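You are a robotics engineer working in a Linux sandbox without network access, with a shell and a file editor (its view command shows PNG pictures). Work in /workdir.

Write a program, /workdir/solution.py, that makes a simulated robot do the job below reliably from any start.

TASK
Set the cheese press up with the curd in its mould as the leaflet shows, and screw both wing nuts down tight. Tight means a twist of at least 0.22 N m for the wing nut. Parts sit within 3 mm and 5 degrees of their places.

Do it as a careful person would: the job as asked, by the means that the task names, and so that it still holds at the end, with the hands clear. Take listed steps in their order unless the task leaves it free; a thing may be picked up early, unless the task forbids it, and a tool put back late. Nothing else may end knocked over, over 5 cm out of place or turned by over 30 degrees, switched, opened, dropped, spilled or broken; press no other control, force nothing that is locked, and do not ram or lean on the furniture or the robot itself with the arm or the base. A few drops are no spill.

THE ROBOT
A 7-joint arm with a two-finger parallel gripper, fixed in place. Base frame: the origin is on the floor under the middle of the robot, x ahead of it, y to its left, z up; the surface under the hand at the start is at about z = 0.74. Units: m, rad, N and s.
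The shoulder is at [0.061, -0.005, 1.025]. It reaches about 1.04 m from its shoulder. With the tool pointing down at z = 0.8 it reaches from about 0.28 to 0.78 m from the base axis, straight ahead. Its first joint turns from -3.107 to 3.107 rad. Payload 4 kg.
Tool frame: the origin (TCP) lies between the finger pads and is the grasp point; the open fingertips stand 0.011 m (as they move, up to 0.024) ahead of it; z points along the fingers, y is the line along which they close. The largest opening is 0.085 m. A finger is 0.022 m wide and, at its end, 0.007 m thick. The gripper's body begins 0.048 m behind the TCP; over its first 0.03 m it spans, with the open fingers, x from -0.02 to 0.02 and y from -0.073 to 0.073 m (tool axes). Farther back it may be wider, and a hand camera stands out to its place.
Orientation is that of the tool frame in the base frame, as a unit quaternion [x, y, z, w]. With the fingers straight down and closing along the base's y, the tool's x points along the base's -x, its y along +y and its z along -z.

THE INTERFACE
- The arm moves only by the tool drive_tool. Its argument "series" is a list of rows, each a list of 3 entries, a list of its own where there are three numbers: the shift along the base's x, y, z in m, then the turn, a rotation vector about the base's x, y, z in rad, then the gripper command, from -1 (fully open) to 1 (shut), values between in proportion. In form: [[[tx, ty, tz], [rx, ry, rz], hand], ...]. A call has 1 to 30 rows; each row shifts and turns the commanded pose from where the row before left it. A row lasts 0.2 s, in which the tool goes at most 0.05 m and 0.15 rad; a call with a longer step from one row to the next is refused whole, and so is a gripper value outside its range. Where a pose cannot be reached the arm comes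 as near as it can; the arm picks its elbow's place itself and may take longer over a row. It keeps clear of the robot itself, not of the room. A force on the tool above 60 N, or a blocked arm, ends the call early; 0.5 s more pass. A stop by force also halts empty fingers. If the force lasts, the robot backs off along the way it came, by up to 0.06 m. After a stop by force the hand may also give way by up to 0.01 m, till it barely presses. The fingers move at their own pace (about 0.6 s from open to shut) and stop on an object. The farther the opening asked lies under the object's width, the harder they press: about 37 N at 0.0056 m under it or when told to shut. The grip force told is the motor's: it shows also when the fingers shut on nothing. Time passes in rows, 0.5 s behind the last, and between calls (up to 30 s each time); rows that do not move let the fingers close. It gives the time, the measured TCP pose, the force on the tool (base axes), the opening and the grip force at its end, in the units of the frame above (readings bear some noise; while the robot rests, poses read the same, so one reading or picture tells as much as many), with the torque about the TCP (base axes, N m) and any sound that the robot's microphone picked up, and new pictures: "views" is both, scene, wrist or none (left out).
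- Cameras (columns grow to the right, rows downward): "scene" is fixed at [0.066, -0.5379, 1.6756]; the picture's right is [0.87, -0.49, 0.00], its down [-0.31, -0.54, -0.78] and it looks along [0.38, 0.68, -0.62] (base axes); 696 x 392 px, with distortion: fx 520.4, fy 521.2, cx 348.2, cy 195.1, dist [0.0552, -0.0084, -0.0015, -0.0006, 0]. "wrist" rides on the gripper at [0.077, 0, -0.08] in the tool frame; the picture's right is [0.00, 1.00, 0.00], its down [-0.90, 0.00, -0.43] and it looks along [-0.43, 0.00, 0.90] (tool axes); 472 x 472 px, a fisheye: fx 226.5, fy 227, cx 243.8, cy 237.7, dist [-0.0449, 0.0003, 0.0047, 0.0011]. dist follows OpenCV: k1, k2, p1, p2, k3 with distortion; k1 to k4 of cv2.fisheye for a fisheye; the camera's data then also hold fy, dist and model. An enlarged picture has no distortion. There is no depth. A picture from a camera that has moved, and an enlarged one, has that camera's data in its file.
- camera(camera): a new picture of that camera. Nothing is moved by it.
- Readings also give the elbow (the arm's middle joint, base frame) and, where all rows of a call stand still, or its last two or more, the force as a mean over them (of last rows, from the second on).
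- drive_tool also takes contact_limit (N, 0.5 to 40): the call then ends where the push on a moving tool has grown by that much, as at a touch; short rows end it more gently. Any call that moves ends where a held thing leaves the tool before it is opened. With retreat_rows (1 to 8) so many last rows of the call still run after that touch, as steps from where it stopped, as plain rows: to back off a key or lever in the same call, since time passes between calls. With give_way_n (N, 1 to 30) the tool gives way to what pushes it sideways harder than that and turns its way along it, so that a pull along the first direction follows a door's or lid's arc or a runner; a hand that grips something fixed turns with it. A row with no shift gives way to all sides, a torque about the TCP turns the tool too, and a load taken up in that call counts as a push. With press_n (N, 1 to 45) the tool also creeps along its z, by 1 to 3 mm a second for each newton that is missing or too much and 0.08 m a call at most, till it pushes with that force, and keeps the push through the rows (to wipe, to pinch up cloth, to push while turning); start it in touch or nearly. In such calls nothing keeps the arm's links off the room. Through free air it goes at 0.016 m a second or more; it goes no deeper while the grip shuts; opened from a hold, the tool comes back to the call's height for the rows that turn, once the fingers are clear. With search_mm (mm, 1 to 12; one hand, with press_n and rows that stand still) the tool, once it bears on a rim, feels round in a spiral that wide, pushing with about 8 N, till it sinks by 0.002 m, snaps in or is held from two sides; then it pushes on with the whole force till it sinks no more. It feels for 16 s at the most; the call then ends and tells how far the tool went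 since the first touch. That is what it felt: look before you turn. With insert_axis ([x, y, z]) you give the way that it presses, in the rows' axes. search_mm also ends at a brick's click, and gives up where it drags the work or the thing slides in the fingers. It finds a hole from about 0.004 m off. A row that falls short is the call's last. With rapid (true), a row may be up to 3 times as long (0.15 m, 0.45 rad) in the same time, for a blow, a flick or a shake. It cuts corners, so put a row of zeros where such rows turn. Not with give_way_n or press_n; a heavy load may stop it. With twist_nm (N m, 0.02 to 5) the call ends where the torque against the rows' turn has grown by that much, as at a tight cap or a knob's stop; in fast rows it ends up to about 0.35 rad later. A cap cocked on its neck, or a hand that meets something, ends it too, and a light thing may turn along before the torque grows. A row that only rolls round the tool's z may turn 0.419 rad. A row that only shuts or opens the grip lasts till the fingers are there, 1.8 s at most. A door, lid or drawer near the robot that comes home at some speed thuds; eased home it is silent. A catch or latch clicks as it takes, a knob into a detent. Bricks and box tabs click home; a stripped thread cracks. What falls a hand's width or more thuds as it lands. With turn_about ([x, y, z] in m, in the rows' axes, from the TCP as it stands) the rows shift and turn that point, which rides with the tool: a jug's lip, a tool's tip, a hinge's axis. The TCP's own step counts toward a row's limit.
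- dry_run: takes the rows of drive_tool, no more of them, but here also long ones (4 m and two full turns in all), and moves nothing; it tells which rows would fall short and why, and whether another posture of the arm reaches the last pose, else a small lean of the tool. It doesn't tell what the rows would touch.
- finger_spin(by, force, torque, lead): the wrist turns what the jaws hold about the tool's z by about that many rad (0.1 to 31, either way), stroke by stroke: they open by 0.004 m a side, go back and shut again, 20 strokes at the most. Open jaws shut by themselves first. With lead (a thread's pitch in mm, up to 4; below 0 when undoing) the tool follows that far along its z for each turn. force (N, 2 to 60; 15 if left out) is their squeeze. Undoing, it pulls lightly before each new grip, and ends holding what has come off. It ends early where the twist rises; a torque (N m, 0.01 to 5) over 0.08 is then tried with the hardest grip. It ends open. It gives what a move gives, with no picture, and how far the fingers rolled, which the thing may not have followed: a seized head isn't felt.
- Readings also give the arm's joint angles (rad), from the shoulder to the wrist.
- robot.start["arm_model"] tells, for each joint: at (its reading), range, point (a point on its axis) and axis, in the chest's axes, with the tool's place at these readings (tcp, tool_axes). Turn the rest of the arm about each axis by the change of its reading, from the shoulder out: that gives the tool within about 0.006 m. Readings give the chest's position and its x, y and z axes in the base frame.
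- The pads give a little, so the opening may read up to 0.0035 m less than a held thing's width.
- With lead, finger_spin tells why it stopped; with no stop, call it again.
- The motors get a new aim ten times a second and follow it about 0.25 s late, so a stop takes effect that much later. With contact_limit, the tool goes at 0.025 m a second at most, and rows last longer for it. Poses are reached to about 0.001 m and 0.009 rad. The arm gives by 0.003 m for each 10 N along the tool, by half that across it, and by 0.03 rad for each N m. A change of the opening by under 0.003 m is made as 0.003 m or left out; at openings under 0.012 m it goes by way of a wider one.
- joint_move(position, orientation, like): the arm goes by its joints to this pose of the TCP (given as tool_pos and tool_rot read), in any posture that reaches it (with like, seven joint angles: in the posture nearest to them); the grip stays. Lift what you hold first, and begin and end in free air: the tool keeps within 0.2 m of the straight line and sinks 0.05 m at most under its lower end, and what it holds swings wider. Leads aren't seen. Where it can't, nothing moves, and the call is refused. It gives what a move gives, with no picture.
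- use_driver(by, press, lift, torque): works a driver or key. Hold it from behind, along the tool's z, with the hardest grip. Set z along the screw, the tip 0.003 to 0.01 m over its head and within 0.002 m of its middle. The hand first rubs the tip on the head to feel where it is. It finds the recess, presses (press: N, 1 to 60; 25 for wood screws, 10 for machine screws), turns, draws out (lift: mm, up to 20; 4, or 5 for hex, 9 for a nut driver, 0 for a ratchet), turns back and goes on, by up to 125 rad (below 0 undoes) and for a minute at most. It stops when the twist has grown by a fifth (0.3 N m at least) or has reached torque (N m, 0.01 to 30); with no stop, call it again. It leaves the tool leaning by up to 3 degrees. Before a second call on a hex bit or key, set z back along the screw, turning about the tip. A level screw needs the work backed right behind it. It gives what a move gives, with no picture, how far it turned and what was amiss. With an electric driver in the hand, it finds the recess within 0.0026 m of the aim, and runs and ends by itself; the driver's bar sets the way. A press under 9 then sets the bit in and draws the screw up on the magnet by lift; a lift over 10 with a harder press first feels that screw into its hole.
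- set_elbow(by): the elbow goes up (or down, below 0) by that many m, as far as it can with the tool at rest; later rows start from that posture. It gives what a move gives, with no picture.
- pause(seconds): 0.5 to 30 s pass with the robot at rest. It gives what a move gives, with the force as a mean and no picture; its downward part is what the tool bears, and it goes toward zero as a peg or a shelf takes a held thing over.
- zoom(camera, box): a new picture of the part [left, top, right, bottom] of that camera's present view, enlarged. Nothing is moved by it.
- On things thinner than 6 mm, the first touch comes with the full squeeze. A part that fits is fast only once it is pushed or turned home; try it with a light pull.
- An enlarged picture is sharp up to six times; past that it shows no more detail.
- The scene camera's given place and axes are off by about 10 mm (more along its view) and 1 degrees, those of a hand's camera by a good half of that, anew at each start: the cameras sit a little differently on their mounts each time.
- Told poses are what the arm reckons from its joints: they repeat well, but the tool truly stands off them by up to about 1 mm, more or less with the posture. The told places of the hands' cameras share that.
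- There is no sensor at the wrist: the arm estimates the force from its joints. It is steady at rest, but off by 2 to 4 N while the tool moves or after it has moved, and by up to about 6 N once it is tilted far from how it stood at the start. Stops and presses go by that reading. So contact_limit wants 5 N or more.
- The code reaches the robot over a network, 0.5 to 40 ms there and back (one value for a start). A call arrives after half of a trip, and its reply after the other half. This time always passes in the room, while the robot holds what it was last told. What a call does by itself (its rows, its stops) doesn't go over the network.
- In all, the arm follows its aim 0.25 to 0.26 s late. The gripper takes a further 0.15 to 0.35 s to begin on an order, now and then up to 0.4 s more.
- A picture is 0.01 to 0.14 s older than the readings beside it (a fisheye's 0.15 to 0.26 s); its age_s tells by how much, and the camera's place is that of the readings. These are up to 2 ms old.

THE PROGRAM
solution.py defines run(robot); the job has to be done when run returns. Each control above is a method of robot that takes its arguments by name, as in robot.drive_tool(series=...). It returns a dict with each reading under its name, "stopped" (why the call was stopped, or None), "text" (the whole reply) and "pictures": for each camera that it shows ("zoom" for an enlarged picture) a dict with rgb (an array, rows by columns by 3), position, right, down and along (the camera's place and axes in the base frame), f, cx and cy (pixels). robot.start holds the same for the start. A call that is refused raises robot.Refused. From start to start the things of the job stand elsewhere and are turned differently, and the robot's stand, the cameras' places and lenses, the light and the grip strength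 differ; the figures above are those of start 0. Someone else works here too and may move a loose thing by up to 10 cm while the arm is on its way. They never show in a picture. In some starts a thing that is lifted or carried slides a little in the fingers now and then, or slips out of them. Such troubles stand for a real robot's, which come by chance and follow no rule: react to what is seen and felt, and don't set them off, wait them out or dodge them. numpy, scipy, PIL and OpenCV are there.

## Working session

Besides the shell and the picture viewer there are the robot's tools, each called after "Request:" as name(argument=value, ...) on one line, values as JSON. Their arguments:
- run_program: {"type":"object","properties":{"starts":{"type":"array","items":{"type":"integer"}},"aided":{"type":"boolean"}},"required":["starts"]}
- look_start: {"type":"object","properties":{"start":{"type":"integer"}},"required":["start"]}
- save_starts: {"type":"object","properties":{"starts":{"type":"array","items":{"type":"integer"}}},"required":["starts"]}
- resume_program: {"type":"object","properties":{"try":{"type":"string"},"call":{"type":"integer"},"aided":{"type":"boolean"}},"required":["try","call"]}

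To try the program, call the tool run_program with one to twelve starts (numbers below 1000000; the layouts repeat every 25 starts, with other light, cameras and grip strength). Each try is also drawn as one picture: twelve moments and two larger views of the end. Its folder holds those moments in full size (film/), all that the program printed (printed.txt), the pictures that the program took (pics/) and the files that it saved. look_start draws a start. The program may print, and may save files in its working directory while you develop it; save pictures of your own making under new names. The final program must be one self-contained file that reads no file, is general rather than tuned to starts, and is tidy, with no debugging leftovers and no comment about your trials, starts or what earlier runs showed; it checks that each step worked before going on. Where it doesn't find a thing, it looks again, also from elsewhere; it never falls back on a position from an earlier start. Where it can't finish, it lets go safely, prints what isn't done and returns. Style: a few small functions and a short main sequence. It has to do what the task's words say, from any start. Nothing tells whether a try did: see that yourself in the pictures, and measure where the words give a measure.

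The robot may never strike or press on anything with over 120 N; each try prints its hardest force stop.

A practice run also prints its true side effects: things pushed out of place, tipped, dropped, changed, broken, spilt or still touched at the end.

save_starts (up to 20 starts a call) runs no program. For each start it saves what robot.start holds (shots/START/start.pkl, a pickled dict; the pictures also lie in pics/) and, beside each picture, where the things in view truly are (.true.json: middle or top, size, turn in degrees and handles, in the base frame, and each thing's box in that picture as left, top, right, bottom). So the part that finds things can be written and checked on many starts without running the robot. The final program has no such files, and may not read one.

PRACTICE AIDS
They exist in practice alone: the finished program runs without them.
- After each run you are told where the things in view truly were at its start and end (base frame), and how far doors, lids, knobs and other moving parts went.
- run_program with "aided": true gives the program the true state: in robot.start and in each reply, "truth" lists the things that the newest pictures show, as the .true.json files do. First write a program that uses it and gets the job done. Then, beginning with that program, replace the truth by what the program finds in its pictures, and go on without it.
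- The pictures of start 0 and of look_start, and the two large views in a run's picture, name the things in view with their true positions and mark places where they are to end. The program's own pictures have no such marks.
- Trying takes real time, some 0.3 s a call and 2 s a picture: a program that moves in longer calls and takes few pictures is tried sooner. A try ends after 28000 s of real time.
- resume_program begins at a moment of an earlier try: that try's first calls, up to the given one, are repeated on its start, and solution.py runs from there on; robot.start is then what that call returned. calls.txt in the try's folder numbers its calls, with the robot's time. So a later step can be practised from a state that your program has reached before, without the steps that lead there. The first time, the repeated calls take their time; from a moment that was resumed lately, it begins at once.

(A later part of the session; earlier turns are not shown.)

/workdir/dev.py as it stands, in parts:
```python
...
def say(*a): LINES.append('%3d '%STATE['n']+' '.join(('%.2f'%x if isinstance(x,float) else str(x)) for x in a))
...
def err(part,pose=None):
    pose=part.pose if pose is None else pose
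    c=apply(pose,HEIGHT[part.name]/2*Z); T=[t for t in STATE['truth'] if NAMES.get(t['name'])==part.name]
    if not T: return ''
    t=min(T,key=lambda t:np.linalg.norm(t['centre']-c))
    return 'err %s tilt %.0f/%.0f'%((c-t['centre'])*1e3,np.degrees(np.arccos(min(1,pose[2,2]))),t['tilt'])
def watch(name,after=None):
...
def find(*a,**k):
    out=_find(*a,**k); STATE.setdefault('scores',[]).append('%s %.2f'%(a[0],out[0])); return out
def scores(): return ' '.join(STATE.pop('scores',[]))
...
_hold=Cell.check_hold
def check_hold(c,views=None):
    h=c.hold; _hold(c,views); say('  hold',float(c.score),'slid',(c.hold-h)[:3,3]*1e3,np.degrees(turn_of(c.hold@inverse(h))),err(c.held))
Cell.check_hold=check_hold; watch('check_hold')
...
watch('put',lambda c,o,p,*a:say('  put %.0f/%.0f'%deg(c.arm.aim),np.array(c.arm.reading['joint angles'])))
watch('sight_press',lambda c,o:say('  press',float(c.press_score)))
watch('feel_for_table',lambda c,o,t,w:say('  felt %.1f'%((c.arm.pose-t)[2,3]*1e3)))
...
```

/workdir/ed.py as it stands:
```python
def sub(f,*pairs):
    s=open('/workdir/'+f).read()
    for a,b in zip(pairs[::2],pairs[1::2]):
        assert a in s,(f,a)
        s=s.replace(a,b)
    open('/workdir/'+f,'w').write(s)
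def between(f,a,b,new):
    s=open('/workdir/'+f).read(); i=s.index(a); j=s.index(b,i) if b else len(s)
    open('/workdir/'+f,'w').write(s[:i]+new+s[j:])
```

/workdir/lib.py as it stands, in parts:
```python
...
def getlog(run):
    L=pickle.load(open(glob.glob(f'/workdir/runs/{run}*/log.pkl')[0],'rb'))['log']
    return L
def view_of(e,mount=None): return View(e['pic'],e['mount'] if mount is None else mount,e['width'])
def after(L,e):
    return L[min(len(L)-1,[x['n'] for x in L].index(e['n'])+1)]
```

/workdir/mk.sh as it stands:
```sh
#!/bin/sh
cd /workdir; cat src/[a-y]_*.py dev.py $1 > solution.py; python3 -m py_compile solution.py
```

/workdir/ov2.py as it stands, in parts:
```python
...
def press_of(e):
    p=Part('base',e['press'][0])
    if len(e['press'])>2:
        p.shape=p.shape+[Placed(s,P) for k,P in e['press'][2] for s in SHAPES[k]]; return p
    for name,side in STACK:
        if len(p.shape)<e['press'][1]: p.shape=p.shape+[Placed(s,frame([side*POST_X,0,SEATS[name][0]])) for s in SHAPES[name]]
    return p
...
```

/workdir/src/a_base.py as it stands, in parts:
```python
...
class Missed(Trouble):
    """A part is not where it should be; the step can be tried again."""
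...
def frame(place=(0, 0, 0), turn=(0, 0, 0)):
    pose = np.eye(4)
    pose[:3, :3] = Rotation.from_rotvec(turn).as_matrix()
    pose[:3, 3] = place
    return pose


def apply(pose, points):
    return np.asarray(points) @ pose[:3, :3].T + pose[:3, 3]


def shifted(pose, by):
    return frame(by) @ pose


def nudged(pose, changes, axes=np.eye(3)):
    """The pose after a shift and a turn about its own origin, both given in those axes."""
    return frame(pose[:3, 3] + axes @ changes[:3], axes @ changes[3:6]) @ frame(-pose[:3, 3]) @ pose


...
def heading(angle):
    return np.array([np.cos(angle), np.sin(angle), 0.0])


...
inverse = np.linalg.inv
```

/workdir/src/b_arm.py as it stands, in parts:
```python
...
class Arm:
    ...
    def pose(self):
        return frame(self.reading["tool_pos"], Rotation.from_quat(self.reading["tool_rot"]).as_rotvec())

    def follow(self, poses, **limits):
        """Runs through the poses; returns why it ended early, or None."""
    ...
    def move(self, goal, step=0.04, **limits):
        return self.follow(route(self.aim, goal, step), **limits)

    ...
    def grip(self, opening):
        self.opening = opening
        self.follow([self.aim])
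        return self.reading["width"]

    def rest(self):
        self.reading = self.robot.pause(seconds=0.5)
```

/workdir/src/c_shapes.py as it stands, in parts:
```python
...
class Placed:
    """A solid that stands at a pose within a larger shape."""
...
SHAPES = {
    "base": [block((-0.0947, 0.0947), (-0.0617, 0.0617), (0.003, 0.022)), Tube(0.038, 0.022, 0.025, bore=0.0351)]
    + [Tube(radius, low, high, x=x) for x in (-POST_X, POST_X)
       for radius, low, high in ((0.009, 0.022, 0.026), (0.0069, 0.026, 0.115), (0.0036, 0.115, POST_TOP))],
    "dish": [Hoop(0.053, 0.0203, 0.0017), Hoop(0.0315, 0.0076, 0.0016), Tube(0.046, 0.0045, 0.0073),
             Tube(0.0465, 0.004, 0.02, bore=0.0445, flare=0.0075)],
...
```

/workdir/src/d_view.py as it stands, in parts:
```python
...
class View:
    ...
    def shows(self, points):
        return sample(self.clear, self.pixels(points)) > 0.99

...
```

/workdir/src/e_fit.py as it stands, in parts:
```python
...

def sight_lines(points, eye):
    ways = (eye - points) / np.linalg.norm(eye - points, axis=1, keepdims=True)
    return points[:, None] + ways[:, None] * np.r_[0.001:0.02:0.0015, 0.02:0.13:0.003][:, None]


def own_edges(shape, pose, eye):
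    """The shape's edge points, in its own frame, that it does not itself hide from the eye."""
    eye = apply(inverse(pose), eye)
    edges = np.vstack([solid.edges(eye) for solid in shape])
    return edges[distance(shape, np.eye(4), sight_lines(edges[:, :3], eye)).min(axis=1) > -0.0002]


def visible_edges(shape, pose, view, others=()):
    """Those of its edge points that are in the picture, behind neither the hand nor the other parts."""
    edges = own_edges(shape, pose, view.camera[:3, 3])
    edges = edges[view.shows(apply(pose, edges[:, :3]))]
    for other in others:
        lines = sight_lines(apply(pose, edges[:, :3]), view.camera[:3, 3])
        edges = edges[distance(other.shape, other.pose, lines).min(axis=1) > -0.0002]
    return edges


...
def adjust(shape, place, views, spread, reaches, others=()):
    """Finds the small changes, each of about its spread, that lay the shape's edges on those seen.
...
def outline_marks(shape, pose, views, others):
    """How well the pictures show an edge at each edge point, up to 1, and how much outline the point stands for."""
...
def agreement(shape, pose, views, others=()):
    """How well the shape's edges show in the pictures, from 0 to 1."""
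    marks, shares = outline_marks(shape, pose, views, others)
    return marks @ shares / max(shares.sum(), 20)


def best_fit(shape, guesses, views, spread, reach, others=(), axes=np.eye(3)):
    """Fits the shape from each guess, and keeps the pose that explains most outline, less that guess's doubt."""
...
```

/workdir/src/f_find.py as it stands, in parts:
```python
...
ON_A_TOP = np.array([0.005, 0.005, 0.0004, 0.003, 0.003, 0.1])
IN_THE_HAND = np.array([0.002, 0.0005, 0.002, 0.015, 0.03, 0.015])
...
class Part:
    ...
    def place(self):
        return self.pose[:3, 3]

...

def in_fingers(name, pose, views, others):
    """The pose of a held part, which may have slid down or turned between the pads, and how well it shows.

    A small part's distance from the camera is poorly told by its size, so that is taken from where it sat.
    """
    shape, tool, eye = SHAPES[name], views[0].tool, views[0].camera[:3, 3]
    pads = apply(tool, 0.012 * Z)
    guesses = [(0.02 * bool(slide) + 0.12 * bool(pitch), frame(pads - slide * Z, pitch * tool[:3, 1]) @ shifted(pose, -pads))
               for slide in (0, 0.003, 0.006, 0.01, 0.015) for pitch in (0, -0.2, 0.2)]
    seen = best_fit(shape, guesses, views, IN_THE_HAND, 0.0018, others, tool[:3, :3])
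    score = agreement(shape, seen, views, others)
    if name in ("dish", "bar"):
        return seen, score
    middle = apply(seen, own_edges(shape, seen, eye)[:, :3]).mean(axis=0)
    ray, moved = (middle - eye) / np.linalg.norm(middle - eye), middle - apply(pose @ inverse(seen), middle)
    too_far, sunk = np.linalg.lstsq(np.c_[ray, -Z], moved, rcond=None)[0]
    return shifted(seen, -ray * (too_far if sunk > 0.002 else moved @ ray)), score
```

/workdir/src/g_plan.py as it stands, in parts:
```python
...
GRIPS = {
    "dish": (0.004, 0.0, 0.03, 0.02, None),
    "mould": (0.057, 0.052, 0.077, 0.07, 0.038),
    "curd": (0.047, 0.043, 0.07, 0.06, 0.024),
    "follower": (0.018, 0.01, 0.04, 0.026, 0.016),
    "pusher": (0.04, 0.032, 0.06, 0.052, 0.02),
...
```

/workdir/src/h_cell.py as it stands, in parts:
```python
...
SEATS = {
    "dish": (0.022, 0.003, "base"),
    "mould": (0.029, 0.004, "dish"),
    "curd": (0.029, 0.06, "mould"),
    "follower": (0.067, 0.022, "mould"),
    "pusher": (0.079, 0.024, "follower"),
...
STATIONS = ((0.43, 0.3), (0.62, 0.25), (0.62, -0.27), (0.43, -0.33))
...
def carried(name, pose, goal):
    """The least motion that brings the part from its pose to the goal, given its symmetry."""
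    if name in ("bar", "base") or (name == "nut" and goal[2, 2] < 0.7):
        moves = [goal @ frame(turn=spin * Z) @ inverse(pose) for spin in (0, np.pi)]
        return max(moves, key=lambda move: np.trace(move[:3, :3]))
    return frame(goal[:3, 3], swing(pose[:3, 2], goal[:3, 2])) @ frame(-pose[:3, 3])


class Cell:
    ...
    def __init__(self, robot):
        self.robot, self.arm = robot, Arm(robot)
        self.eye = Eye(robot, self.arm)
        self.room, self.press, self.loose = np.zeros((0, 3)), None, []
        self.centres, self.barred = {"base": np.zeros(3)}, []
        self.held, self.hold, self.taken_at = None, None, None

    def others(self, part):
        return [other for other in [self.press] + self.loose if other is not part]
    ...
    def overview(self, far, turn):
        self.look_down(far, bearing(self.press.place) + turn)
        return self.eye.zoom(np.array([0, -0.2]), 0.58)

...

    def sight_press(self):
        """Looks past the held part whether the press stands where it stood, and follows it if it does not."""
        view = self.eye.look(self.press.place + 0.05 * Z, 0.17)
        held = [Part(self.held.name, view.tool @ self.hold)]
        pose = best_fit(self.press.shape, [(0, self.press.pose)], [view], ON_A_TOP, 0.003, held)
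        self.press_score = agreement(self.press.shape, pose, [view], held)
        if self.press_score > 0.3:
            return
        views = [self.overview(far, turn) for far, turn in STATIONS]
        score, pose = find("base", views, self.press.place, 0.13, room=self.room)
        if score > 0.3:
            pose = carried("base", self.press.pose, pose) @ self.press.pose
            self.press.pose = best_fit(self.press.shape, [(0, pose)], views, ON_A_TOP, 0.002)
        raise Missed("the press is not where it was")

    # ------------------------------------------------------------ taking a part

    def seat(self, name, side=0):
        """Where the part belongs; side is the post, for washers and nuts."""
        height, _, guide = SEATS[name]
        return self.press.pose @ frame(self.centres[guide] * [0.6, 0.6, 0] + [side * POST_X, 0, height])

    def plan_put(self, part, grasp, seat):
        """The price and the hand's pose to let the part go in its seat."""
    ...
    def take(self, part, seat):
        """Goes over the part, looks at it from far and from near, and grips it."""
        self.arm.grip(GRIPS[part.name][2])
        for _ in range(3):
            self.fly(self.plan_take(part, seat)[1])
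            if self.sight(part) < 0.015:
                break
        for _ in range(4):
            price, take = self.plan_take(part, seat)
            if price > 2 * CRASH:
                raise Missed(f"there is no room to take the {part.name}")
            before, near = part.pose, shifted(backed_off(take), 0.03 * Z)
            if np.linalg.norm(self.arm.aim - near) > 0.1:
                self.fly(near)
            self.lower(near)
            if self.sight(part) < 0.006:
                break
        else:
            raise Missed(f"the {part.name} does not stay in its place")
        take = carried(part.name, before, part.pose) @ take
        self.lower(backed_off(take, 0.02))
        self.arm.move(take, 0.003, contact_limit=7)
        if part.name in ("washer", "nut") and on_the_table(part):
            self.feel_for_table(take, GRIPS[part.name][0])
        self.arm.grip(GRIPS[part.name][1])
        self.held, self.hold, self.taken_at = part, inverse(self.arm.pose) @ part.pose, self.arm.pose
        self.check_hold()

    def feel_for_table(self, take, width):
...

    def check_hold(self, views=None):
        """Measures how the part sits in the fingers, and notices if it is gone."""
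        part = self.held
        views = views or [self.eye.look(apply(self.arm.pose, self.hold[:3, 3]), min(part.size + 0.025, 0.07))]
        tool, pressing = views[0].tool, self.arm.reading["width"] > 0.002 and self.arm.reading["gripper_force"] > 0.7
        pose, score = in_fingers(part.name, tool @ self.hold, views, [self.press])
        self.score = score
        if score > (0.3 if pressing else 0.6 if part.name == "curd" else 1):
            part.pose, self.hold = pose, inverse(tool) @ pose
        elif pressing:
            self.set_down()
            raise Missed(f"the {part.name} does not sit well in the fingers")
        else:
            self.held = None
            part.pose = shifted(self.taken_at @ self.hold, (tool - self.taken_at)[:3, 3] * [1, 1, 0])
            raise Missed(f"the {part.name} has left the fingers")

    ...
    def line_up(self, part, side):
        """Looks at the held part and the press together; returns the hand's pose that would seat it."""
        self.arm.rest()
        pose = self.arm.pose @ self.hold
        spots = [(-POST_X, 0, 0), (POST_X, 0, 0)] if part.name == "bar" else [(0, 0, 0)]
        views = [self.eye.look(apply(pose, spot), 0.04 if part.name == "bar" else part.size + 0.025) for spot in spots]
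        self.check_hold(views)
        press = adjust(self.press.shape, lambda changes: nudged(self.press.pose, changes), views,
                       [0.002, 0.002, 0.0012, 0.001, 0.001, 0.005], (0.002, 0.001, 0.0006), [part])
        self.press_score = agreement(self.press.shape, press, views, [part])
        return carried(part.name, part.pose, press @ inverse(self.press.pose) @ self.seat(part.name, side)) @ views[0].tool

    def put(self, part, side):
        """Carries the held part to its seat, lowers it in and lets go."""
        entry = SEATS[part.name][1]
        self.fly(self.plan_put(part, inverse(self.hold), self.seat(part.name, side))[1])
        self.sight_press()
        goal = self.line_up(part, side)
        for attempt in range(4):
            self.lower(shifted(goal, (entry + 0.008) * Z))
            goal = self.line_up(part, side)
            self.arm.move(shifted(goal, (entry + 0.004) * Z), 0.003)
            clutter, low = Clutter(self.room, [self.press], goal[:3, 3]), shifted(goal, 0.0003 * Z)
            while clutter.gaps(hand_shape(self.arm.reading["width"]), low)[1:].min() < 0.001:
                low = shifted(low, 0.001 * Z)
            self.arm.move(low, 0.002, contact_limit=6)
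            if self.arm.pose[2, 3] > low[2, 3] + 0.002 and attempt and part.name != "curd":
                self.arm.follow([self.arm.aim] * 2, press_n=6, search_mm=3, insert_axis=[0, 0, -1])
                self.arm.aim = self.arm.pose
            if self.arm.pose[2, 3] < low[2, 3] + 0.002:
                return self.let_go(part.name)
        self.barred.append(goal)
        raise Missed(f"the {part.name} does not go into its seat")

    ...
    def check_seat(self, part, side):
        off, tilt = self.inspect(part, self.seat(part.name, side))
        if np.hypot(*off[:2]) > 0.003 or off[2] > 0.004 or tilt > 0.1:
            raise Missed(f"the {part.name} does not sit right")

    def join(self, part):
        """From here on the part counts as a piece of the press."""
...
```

```bash
cd /workdir && python3 - <<'E'
from ed import *
sub('src/e_fit.py','''def sight_lines(points, eye):
    ways = (eye - points) / np.linalg.norm(eye - points, axis=1, keepdims=True)
    return points[:, None] + ways[:, None] * np.r_[0.001:0.02:0.0015, 0.02:0.13:0.003][:, None]
''','''def sight_lines(points, eye, length):
    ways = (eye - points) / np.linalg.norm(eye - points, axis=1, keepdims=True)
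    return points[:, None] + ways[:, None] * np.r_[0.001:0.02:0.0015, 0.02:length:0.003][:, None]
''','sight_lines(edges[:, :3], eye))','sight_lines(edges[:, :3], eye, 0.13))',
'''    edges = own_edges(shape, pose, view.camera[:3, 3])
''','''    eye = view.camera[:3, 3]
    edges = own_edges(shape, pose, eye)
''','''        lines = sight_lines(apply(pose, edges[:, :3]), view.camera[:3, 3])
''','''        lines = sight_lines(apply(pose, edges[:, :3]), eye, max(0.13, other.place[2] + other.size - pose[2, 3]))
''')
between('src/f_find.py','def in_fingers(',None,'''def in_fingers(name, pose, views, others, slides):
    """The pose of a held part, which may have slid down or turned between the pads, and how well it shows.

    A small part's distance from the camera is poorly told by its size, so that is taken from where it sat.
    """
    shape, tool, eye = SHAPES[name], views[0].tool, views[0].camera[:3, 3]
    if name == "curd":
        across = (inverse(pose) @ tool)[:, 1]
        shape = [Placed(solid, np.eye(4) - 0.088 * np.outer(across, across)) for solid in shape]
    pads = apply(tool, 0.012 * Z)
    guesses = [(0.02 * bool(slide) + 0.12 * bool(pitch), frame(pads - slide * Z, pitch * tool[:3, 1]) @ shifted(pose, -pads))
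               for slide in slides for pitch in (0, -0.2, 0.2)]
    seen = best_fit(shape, guesses, views, IN_THE_HAND, 0.0018, others, tool[:3, :3])
    score = agreement(shape, seen, views, others)
    if name in ("dish", "bar"):
        return seen, score
    middle = apply(seen, own_edges(shape, seen, eye)[:, :3]).mean(axis=0)
    ray, moved = (middle - eye) / np.linalg.norm(middle - eye), middle - apply(pose @ inverse(seen), middle)
    too_far, sunk = np.linalg.lstsq(np.vstack([np.c_[ray, -Z], [0.15, 0]]), np.r_[moved, 0], rcond=None)[0]
    return shifted(seen, -ray * (too_far if 0.002 < sunk < 2 * max(slides) else moved @ ray)), score
''')
E
cat > t18.py <<'E'
from ov2 import *
rng=np.random.default_rng(0)
for r in ('023','029_start50','029_start52','029_start78'):
    L=getlog(r); seen=set()
    for i,e in enumerate(L):
        st=' '.join(e['stack'])
        if not(e['held'] and 'line_up' in st): continue
        es=[e]
        if e['held'][0]=='bar':
            if 'line_up' not in ' '.join(L[i+1]['stack']) or L[i+1]['n']-e['n']>2: continue
            es.append(L[i+1])
        views=[view_of(x) for x in es]; key=(e['held'][0],views[0].tool[2,3]>.97,e['press'][1])
        if key in seen: continue
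        seen.add(key); p=press_of(e); held=[Part(e['held'][0],views[0].tool@after(L,es[-1])['held'][1] if after(L,es[-1])['held'] else views[0].tool@e['held'][1])]; out=''
        for d in (0,.008,.02,.05):
            P0=shifted(p.pose,d*heading(rng.uniform(0,6.3)))
            P=adjust(p.shape,lambda ch:nudged(P0,ch),views,[.002,.002,.0012,.001,.001,.005],(.002,.001,.0006),held)
            m,s=outline_marks(p.shape,P,views,held); out+=' | %.2f %3.0f'%(m@s/max(s.sum(),1),s.sum())
        print(r[-3:],e['n'],key[:2],out)
E
time python3 t18.py
```

```text
023 57 ('dish', np.True_)  | 0.87 309 | 0.69 307 | 0.04 299 | -0.11 284
023 61 ('dish', np.False_)  | 0.71 121 | 0.33 122 | -0.05 115 | -0.03 154
023 89 ('mould', np.True_)  | 0.81 580 | 0.40 590 | 0.25 532 | -0.15 479
023 93 ('mould', np.False_)  | 0.63 379 | 0.29 377 | 0.19 384 | 0.03 370
023 120 ('curd', np.True_)  | 0.85 419 | 0.35 407 | 0.39 431 | -0.15 482
023 124 ('curd', np.False_)  | 0.77 357 | 0.25 358 | 0.24 296 | 0.11 260
023 151 ('follower', np.True_)  | 0.83 391 | 0.44 397 | 0.25 409 | -0.09 515
023 155 ('follower', np.False_)  | 0.79 360 | 0.24 336 | 0.22 332 | -0.13 254
023 182 ('pusher', np.True_)  | 0.84 523 | 0.47 560 | 0.15 545 | -0.08 413
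023 186 ('pusher', np.False_)  | 0.77 413 | 0.17 412 | 0.10 408 | -0.01 373
023 214 ('bar', np.True_)  | 0.85  82 | 0.58  84 | 0.29  98 | 0.12 150
023 220 ('bar', np.False_)  | 0.80 149 | 0.28 155 | 0.45 122 | -0.05 225
023 277 ('washer', np.True_)  | 0.80  78 | 0.01  93 | 0.04 115 | -0.02  33
023 328 ('washer', np.False_)  | 0.67 239 | 0.05 263 | 0.10 284 | 0.04 369
023 367 ('washer', np.True_)  | 0.79 267 | 0.31 252 | 0.39 257 | 0.00 282
023 460 ('washer', np.False_)  | 0.72 176 | 0.42 177 | 0.08 200 | 0.02 213
023 487 ('nut', np.True_)  | 0.71 373 | 0.20 378 | 0.05 364 | 0.01 247
023 491 ('nut', np.False_)  | 0.72 316 | 0.13 311 | 0.03 338 | 0.02 171
023 544 ('nut', np.True_)  | 0.69 180 | 0.26 161 | 0.16 233 | 0.08 283
023 548 ('nut', np.False_)  | 0.65 126 | 0.16 100 | 0.02  95 | 0.14 204
t50 58 ('dish', np.True_)  | 0.83 306 | 0.30 303 | 0.00 284 | 0.02 337
t50 62 ('dish', np.False_)  | 0.72 122 | 0.34 113 | 0.17 124 | 0.01 179
t50 91 ('mould', np.True_)  | 0.80 538 | 0.38 556 | 0.23 566 | -0.11 582
t50 95 ('mould', np.False_)  | 0.69 392 | 0.24 389 | 0.11 382 | -0.07 332
t50 125 ('curd', np.True_)  | 0.81 503 | 0.33 499 | 0.16 536 | -0.03 485
t50 129 ('curd', np.False_)  | 0.78 412 | 0.34 397 | 0.18 352 | -0.05 317
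t52 59 ('dish', np.True_)  | 0.83 371 | 0.36 370 | 0.04 374 | 0.01 244
t52 63 ('dish', np.False_)  | 0.69 120 | 0.17 138 | 0.05 120 | 0.13 131
t52 92 ('mould', np.True_)  | 0.84 289 | 0.56 315 | 0.31 277 | -0.12 274
t52 96 ('mould', np.False_)  | 0.81 205 | 0.55 255 | 0.10 198 | -0.01 330
t52 126 ('curd', np.True_)  | 0.81 467 | 0.39 483 | 0.15 431 | -0.04 498
t52 130 ('curd', np.False_)  | 0.77 384 | 0.22 397 | 0.13 311 | -0.12 320
t52 159 ('follower', np.True_)  | 0.77 374 | 0.40 377 | 0.17 382 | 0.06 283
t52 163 ('follower', np.False_)  | 0.82 354 | 0.28 332 | 0.16 312 | 0.06 230
t52 192 ('pusher', np.True_)  | 0.80 487 | 0.35 502 | 0.12 404 | -0.12 495
t52 196 ('pusher', np.False_)  | 0.74 411 | 0.19 413 | 0.10 374 | -0.06 356
t78 58 ('dish', np.True_)  | 0.87 309 | 0.52 312 | 0.03 313 | 0.01 335
t78 62 ('dish', np.False_)  | 0.81 117 | 0.44  99 | 0.17 114 | 0.06  56
t78 91 ('mould', np.True_)  | 0.78 569 | 0.38 561 | 0.25 550 | -0.01 532
t78 95 ('mould', np.False_)  | 0.67 396 | 0.18 377 | 0.13 396 | -0.07 322
t78 134 ('curd', np.True_)  | 0.78 402 | 0.36 399 | 0.18 410 | -0.12 492
real	0m41.348s
user	0m40.027s
sys	0m1.511s
```

```bash
cd /workdir && python3 - <<'E'
from ed import *
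f='src/h_cell.py'
between(f,'    def sight_press(self):','    # ------------------------------------------------------------ taking a part','''    def follow_press(self):
        """Finds the press anew. If it has not moved after all, its outline is just faint in this light."""
        before, views = self.press.pose, [self.overview(far, turn) for far, turn in STATIONS]
        score, pose = find("base", views, self.press.place, 0.13, room=self.room)
        guesses = [(0, before)] + [(0, carried("base", before, pose) @ before)] * (score > 0.2)
        self.press.pose = best_fit(self.press.shape, guesses, views, ON_A_TOP, 0.002)
        if np.linalg.norm(self.press.place - before[:3, 3]) < 0.003:
            self.usual_score *= 0.6

''')
sub(f,'''        self.sight_press()
''','','''        self.press_score = agreement(self.press.shape, press, views, [part])
''','''        self.press_score = agreement(self.press.shape, press, views, [part])
        if self.press_score < 0.6 * self.usual_score:
            self.follow_press()
            raise Missed("the press was not where it had been")
''','''        self.held, self.hold, self.taken_at = None, None, None
''','''        self.held, self.hold, self.taken_at = None, None, None
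        self.usual_score = 0.75
''','''        self.arm.grip(GRIPS[part.name][1])
        self.held, self.hold, self.taken_at = part, inverse(self.arm.pose) @ part.pose, self.arm.pose
        self.check_hold()
''','''        self.hold, self.taken_at = inverse(self.arm.pose) @ part.pose, self.arm.pose
        if part.name == "curd":
            self.grip_gently()
        else:
            self.arm.grip(GRIPS[part.name][1])
        self.held = part
        self.check_hold(slides=(0,))

    def grip_gently(self):
        """Grips the curd no harder than it takes to bear it, which a small lift shows."""
        for opening in GRIPS["curd"][1] - np.array([0, 0.0004, 0.0008, 0.0012, 0.0016]):
            self.arm.grip(opening)
            self.arm.rest(3)
            self.arm.follow([shifted(self.arm.aim, 0.0002 * Z)])
            slips, forces = [], []
            for lift in (0.003, 0.006):
                slips.append(self.arm.move(shifted(self.taken_at, lift * Z)))
                forces += [self.arm.rest()["gripper_force"] for _ in range(5)]
            say("  gentle", opening * 1e3, self.arm.reading["width"] * 1e3, [bool(x) for x in slips], forces)
            if not any(slips) and np.mean(forces[5:]) > 0.85:
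                return
            self.arm.move(self.taken_at, contact_limit=5)
            self.arm.grip(GRIPS["curd"][2])
            self.arm.move(self.taken_at)
        raise Missed("the curd does not stay in the fingers")
''','''    def check_hold(self, views=None):''','''    def check_hold(self, views=None, slides=(0, 0.003, 0.006, 0.01, 0.015)):''',
'''        tool, pressing = views[0].tool, self.arm.reading["width"] > 0.002 and self.arm.reading["gripper_force"] > 0.7
        pose, score = in_fingers(part.name, tool @ self.hold, views, [self.press])
''','''        tool, pressing = views[0].tool, self.arm.reading["width"] > 0.002 and self.arm.reading["gripper_force"] > 5
        pose, score = in_fingers(part.name, tool @ self.hold, views, [self.press], slides)
''','if score > (0.3 if pressing else 0.6 if part.name == "curd" else 1):','if score > 0.3 and (pressing or part.name == "curd"):',
'''        if np.hypot(*off[:2]) > 0.003 or off[2] > 0.004 or tilt > 0.1:''','''        aside = 0.006 if SEATS[part.name][2] == "mould" else 0.003
        if np.hypot(*off[:2]) > aside or off[2] > 0.004 or tilt > 0.1:''')
sub('src/g_plan.py','"curd": (0.047, 0.043,','"curd": (0.047, 0.0445,')
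sub('src/b_arm.py','''    def rest(self):
        self.reading = self.robot.pause(seconds=0.5)
''','''    def rest(self, seconds=0.5):
        self.reading = self.robot.pause(seconds=seconds)
        return self.reading
''')
sub('dev.py',"watch('sight_press',lambda c,o:say('  press',float(c.press_score)))","watch('follow_press',lambda c,o:say('  follow',float(c.press_score),scores(),err(c.press)))",
'''def check_hold(c,views=None):
    h=c.hold; _hold(c,views);''','''def check_hold(c,*a,**k):
    h=c.hold; _hold(c,*a,**k);''')
E
./mk.sh
```

```text
(no output)
```

Request:
run_program(starts=[50,51,52,78,54,55], aided=true)

```text
start 50: the program ran to its end; ended at 590 s after 360 calls; force stops 0; side effects: none; picture: runs/037_start50/film.png
truly, at the start (base frame, m): press base middle [0.631, 0.327, 0.816], turned 69.0 degrees; whey dish middle [0.654, 0.563, 0.751], turned 24.0 degrees; cheese mould middle [0.532, 0.498, 0.77], turned 93.0 degrees; curd middle [0.531, 0.576, 0.759], turned 83.0 degrees; follower disc middle [0.663, 0.083, 0.758], turned -93.0 degrees; pusher block middle [0.747, 0.079, 0.758], turned 133.0 degrees; press bar middle [0.445, 0.359, 0.749], turned -131.0 degrees; thick washer middle [0.504, 0.229, 0.744], turned 14.0 degrees; thick washer middle [0.43, 0.23, 0.744], turned -140.0 degrees; wing nut middle [0.705, 0.149, 0.748], turned -6.0 degrees; wing nut middle [0.579, 0.174, 0.748], turned -180.0 degrees; curd board middle [0.433, 0.5, 0.744], turned 90.0 degrees
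truly, at the end (base frame, m): press base middle [0.631, 0.327, 0.816], turned 69.0 degrees; whey dish middle [0.631, 0.328, 0.773], turned -71.0 degrees; cheese mould middle [0.631, 0.329, 0.799], turned 86.0 degrees; follower disc middle [0.631, 0.329, 0.825], turned -9.0 degrees; pusher block middle [0.632, 0.329, 0.837], turned 157.0 degrees; press bar middle [0.63, 0.327, 0.864], turned -111.0 degrees; thick washer middle [0.604, 0.26, 0.877], turned 9.0 degrees; thick washer middle [0.656, 0.394, 0.877], turned -174.0 degrees; wing nut middle [0.705, 0.149, 0.748], turned -6.0 degrees; wing nut middle [0.579, 0.174, 0.748], turned -180.0 degrees; cheese press leaflet middle [0.851, 0.341, 0.873], turned -91.0 degrees; tea towel middle [0.569, -0.107, 0.76], its own corners [[0.41, -0.119, 0.741], [0.56, -0.169, 0.741], [0.665, -0.022, 0.741], [0.613, -0.061, 0.768]], 20% lying open; curd board middle [0.433, 0.5, 0.744], turned 90.0 degrees
truly, parts that move: blue mailer left inner wall turns from 90 (shut) to 0 (open) degrees: -0 at the start, -0 to -0 on the way, -0 at the end; blue mailer left wall top turns from 90 (shut) to 0 (open) degrees: -0 at the start, -0 to -0 on the way, -0 at the end
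the dish has left the fingers; trying again
there is no room to take the nut; trying again
there is no room to take the nut; trying again
there is no room to take the nut; trying again
there is no room to take the nut; trying again
there is no room to take the nut; trying again
there is no room to take the nut; trying again
there is no room to take the nut; trying again
there is no room to take the nut; trying again
Stopped: the same step failed again and again. Not done: nut, nut.
cpu 87

start 51: the program ran to its end; ended at 1134 s after 516 calls; force stops 0; side effects: none; picture: runs/037_start51/film.png
truly, at the start (base frame, m): press base middle [0.637, 0.363, 0.816], turned 64.0 degrees; whey dish middle [0.66, 0.55, 0.751], turned -90.0 degrees; cheese mould middle [0.539, 0.526, 0.77], turned -83.0 degrees; curd middle [0.67, 0.656, 0.759], turned 80.0 degrees; follower disc middle [0.659, 0.133, 0.758], turned 127.0 degrees; pusher block middle [0.584, 0.18, 0.758], turned -98.0 degrees; press bar middle [0.432, 0.361, 0.749], turned -117.0 degrees; thick washer middle [0.496, 0.132, 0.744], turned -12.0 degrees; thick washer middle [0.384, 0.215, 0.744], turned -92.0 degrees; wing nut middle [0.473, 0.225, 0.748], turned 165.0 degrees; wing nut middle [0.427, 0.103, 0.748], turned -147.0 degrees; curd board middle [0.433, 0.55, 0.744], turned 90.0 degrees
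truly, at the end (base frame, m): press base middle [0.637, 0.363, 0.816], turned 63.0 degrees; whey dish middle [0.636, 0.363, 0.773], turned 168.0 degrees; cheese mould middle [0.636, 0.363, 0.799], turned -16.0 degrees; follower disc middle [0.637, 0.363, 0.825], turned 176.0 degrees; pusher block middle [0.636, 0.363, 0.837], turned 175.0 degrees; press bar middle [0.636, 0.363, 0.864], turned -116.0 degrees; thick washer middle [0.605, 0.299, 0.877], turned -54.0 degrees; thick washer middle [0.67, 0.428, 0.877], turned -31.0 degrees; wing nut middle [0.605, 0.299, 0.892], turned -180.0 degrees; wing nut middle [0.669, 0.428, 0.892], turned 41.0 degrees; cheese press leaflet middle [0.851, 0.371, 0.873], turned -90.0 degrees; curd board middle [0.433, 0.55, 0.744], turned 90.0 degrees
truly, parts that move: blue mailer left inner wall turns from 90 (shut) to 0 (open) degrees: -0 at the start, -0 to -0 on the way, -0 at the end; blue mailer left wall top turns from 90 (shut) to 0 (open) degrees: -0 at the start, -0 to -0 on the way, -0 at the end; blue mailer left outer wall turns from 90 (shut) to 0 (open) degrees: -0 at the start, -0 to -0 on the way, -0 at the end
The press is set up and both wing nuts are tight.
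cpu 87

start 52: the program ran to its end; ended at 1117 s after 521 calls; force stops 0; side effects: none; picture: runs/037_start52/film.png
truly, at the start (base frame, m): press base middle [0.578, 0.336, 0.816], turned -172.0 degrees; whey dish middle [0.547, 0.526, 0.751], turned -21.0 degrees; cheese mould middle [0.543, 0.647, 0.77], turned -71.0 degrees; curd middle [0.367, 0.524, 0.764], turned 9.0 degrees; follower disc middle [0.435, 0.301, 0.758], turned 0.0 degrees; pusher block middle [0.454, 0.21, 0.758], turned 90.0 degrees; press bar middle [0.351, 0.32, 0.749], turned 75.0 degrees; thick washer middle [0.427, 0.387, 0.744], turned 177.0 degrees; thick washer middle [0.597, 0.153, 0.744], turned 46.0 degrees; wing nut middle [0.597, 0.215, 0.748], turned -62.0 degrees; wing nut middle [0.679, 0.125, 0.748], turned -125.0 degrees; curd board middle [0.397, 0.476, 0.744], turned 84.0 degrees
truly, at the end (base frame, m): press base middle [0.578, 0.336, 0.816], turned -172.0 degrees; whey dish middle [0.579, 0.335, 0.773], turned -73.0 degrees; cheese mould middle [0.58, 0.336, 0.799], turned -4.0 degrees; follower disc middle [0.58, 0.336, 0.825], turned 24.0 degrees; pusher block middle [0.58, 0.336, 0.837], turned 98.0 degrees; press bar middle [0.579, 0.336, 0.864], turned 8.0 degrees; thick washer middle [0.507, 0.326, 0.877], turned 170.0 degrees; thick washer middle [0.65, 0.346, 0.877], turned 9.0 degrees; wing nut middle [0.507, 0.326, 0.892], turned 21.0 degrees; wing nut middle [0.649, 0.346, 0.892], turned 175.0 degrees; cheese press leaflet middle [0.799, 0.407, 0.873], turned -91.0 degrees; curd board middle [0.397, 0.476, 0.744], turned 84.0 degrees
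The press is set up and both wing nuts are tight.
cpu 101

start 78: the program ran to its end; ended at 1162 s after 530 calls; force stops 0; side effects: none; picture: runs/037_start78/film.png
truly, at the start (base frame, m): press base middle [0.538, 0.273, 0.816], turned -95.0 degrees; whey dish middle [0.722, 0.544, 0.751], turned 171.0 degrees; cheese mould middle [0.527, 0.547, 0.77], turned 35.0 degrees; curd middle [0.408, 0.247, 0.759], turned -4.0 degrees; follower disc middle [0.602, 0.125, 0.758], turned -12.0 degrees; pusher block middle [0.498, 0.098, 0.758], turned -154.0 degrees; press bar middle [0.347, 0.247, 0.749], turned 92.0 degrees; thick washer middle [0.654, 0.195, 0.744], turned -173.0 degrees; thick washer middle [0.446, 0.024, 0.744], turned 180.0 degrees; wing nut middle [0.414, 0.16, 0.748], turned -100.0 degrees; wing nut middle [0.542, 0.03, 0.748], turned -133.0 degrees; cheese press leaflet middle [0.786, 0.24, 0.873], turned -90.0 degrees; tea towel middle [0.52, -0.157, 0.76], its own corners [[0.36, -0.169, 0.741], [0.51, -0.219, 0.741], [0.615, -0.072, 0.741], [0.563, -0.111, 0.768]], 20% lying open; curd board middle [0.383, 0.45, 0.744], turned 90.0 degrees
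truly, at the end (base frame, m): press base middle [0.537, 0.273, 0.816], turned -95.0 degrees; whey dish middle [0.536, 0.272, 0.773], turned 123.0 degrees; cheese mould middle [0.536, 0.273, 0.799], turned 152.0 degrees; follower disc middle [0.536, 0.273, 0.825], turned -1.0 degrees; pusher block middle [0.535, 0.273, 0.837], turned -37.0 degrees; press bar middle [0.536, 0.272, 0.864], turned -95.0 degrees; thick washer middle [0.531, 0.201, 0.877], turned -83.0 degrees; thick washer middle [0.543, 0.344, 0.877], turned 151.0 degrees; wing nut middle [0.531, 0.201, 0.892], turned -168.0 degrees; wing nut middle [0.543, 0.344, 0.892], turned -152.0 degrees; cheese press leaflet middle [0.786, 0.24, 0.873], turned -90.0 degrees; curd board middle [0.383, 0.45, 0.744], turned 90.0 degrees
truly, parts that move: blue mailer left outer wall turns from 90 (shut) to 0 (open) degrees: -0 at the start, -0 to -0 on the way, -0 at the end
the dish has left the fingers; trying again
The press is set up and both wing nuts are tight.
cpu 107

start 54: the program ran to its end; ended at 997 s after 517 calls; force stops 0; side effects: press nut1 is still touched; picture: runs/037_start54/film.png
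truly, at the start (base frame, m): press base middle [0.579, 0.312, 0.816], turned -69.0 degrees; whey dish middle [0.632, 0.601, 0.751], turned -8.0 degrees; cheese mould middle [0.544, 0.476, 0.77], turned 163.0 degrees; curd middle [0.474, 0.595, 0.759], turned 136.0 degrees; follower disc middle [0.689, 0.074, 0.758], turned -88.0 degrees; pusher block middle [0.711, 0.341, 0.758], turned 78.0 degrees; press bar middle [0.442, 0.281, 0.749], turned 98.0 degrees; thick washer middle [0.574, 0.1, 0.744], turned 103.0 degrees; thick washer middle [0.391, 0.151, 0.744], turned -32.0 degrees; wing nut middle [0.504, 0.132, 0.748], turned -24.0 degrees; wing nut middle [0.403, 0.076, 0.748], turned -104.0 degrees; tea towel middle [0.57, -0.107, 0.76], its own corners [[0.41, -0.119, 0.741], [0.56, -0.169, 0.741], [0.665, -0.022, 0.741], [0.613, -0.061, 0.768]], 20% lying open; blue mailer left inner wall middle [0.509, -0.303, 0.741], turned to -0.0 degrees (shut 90.0, open 0.0); blue mailer left wall top middle [0.509, -0.338, 0.741], turned to -0.0 degrees (shut 90.0, open 0.0); fudge box middle [0.685, -0.295, 0.75], turned -2.0 degrees; blue mailer left outer wall middle [0.509, -0.374, 0.741], turned to -0.0 degrees (shut 90.0, open 0.0)
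truly, at the end (base frame, m): press base middle [0.576, 0.319, 0.816], turned -71.0 degrees; whey dish middle [0.576, 0.319, 0.773], turned -31.0 degrees; cheese mould middle [0.577, 0.318, 0.799], turned -119.0 degrees; follower disc middle [0.577, 0.318, 0.825], turned 139.0 degrees; pusher block middle [0.577, 0.318, 0.837], turned 173.0 degrees; press bar middle [0.577, 0.319, 0.864], turned 109.0 degrees; thick washer middle [0.599, 0.251, 0.877], turned 2.0 degrees; thick washer middle [0.554, 0.387, 0.877], turned -28.0 degrees; wing nut middle [0.6, 0.251, 0.892], turned 156.0 degrees; wing nut middle [0.458, 0.086, 1.045], turned -78.0 degrees; tea towel middle [0.57, -0.107, 0.76], its own corners [[0.41, -0.119, 0.741], [0.56, -0.169, 0.741], [0.665, -0.022, 0.741], [0.613, -0.061, 0.768]], 20% lying open
truly, parts that move: blue mailer left inner wall turns from 90 (shut) to 0 (open) degrees: -0 at the start, -0 to -0 on the way, -0 at the end; blue mailer left wall top turns from 90 (shut) to 0 (open) degrees: -0 at the start, -0 to -0 on the way, -0 at the end; blue mailer left outer wall turns from 90 (shut) to 0 (open) degrees: -0 at the start, -0 to -0 on the way, -0 at the end
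the dish has left the fingers; trying again
the pusher has left the fingers; trying again
the arm stopped: stopped in row 3: the arm was blocked; the commanded pose is now the measured one; trying again

  File "solution.py", line 972, in follow_press
    guesses = [(0, before)] + [(0, carried("base", before, pose) @ before)] * (score > 0.2)
                              ~~~~~~~~~~~~~~~~~~~~~~~~~~~~~~~~~~~~~~~~~~~~~~^~~~~~~~~~~~~~~
TypeError: can't multiply sequence by non-int of type 'numpy.bool'

cpu 108

start 55: the program ran to its end; ended at 1244 s after 590 calls; force stops 0; side effects: none; picture: runs/037_start55/film.png
truly, at the start (base frame, m): press base middle [0.552, 0.416, 0.816], turned -86.0 degrees; whey dish middle [0.594, 0.608, 0.751], turned -101.0 degrees; cheese mould middle [0.48, 0.621, 0.77], turned 95.0 degrees; curd middle [0.402, 0.345, 0.759], turned 0.0 degrees; follower disc middle [0.636, 0.208, 0.758], turned -91.0 degrees; pusher block middle [0.446, 0.181, 0.758], turned 60.0 degrees; press bar middle [0.47, 0.261, 0.749], turned -173.0 degrees; thick washer middle [0.419, 0.474, 0.744], turned -128.0 degrees; thick washer middle [0.609, 0.281, 0.744], turned 127.0 degrees; wing nut middle [0.368, 0.181, 0.748], turned 87.0 degrees; wing nut middle [0.406, 0.124, 0.748], turned 167.0 degrees; tea towel middle [0.52, -0.007, 0.76], its own corners [[0.36, -0.019, 0.741], [0.51, -0.069, 0.741], [0.615, 0.078, 0.741], [0.563, 0.039, 0.768]], 20% lying open; blue mailer left inner wall middle [0.459, -0.203, 0.741], turned to -0.0 degrees (shut 90.0, open 0.0)
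truly, at the end (base frame, m): press base middle [0.551, 0.417, 0.816], turned -85.0 degrees; whey dish middle [0.552, 0.417, 0.773], turned -156.0 degrees; cheese mould middle [0.552, 0.416, 0.799], turned 150.0 degrees; follower disc middle [0.552, 0.416, 0.825], turned 105.0 degrees; pusher block middle [0.552, 0.416, 0.837], turned 95.0 degrees; press bar middle [0.551, 0.418, 0.864], turned -85.0 degrees; thick washer middle [0.544, 0.489, 0.877], turned -34.0 degrees; thick washer middle [0.557, 0.345, 0.877], turned -37.0 degrees; wing nut middle [0.557, 0.345, 0.892], turned -159.0 degrees; wing nut middle [0.545, 0.489, 0.892], turned 78.0 degrees; cheese press leaflet middle [0.797, 0.43, 0.873], turned -90.0 degrees; curd board middle [0.383, 0.6, 0.744], turned 90.0 degrees
truly, parts that move: blue mailer left inner wall turns from 90 (shut) to 0 (open) degrees: -0 at the start, -0 to -0 on the way, -0 at the end; blue mailer left wall top turns from 90 (shut) to 0 (open) degrees: -0 at the start, -0 to -0 on the way, -0 at the end; blue mailer left outer wall turns from 90 (shut) to 0 (open) degrees: -0 at the start, -0 to -0 on the way, -0 at the end
the bar has left the fingers; trying again
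the bar has left the fingers; trying again
the arm stopped: stopped in row 2: the arm was blocked; the commanded pose is now the measured one; trying again
The press is set up and both wing nuts are tight.
cpu 114
```

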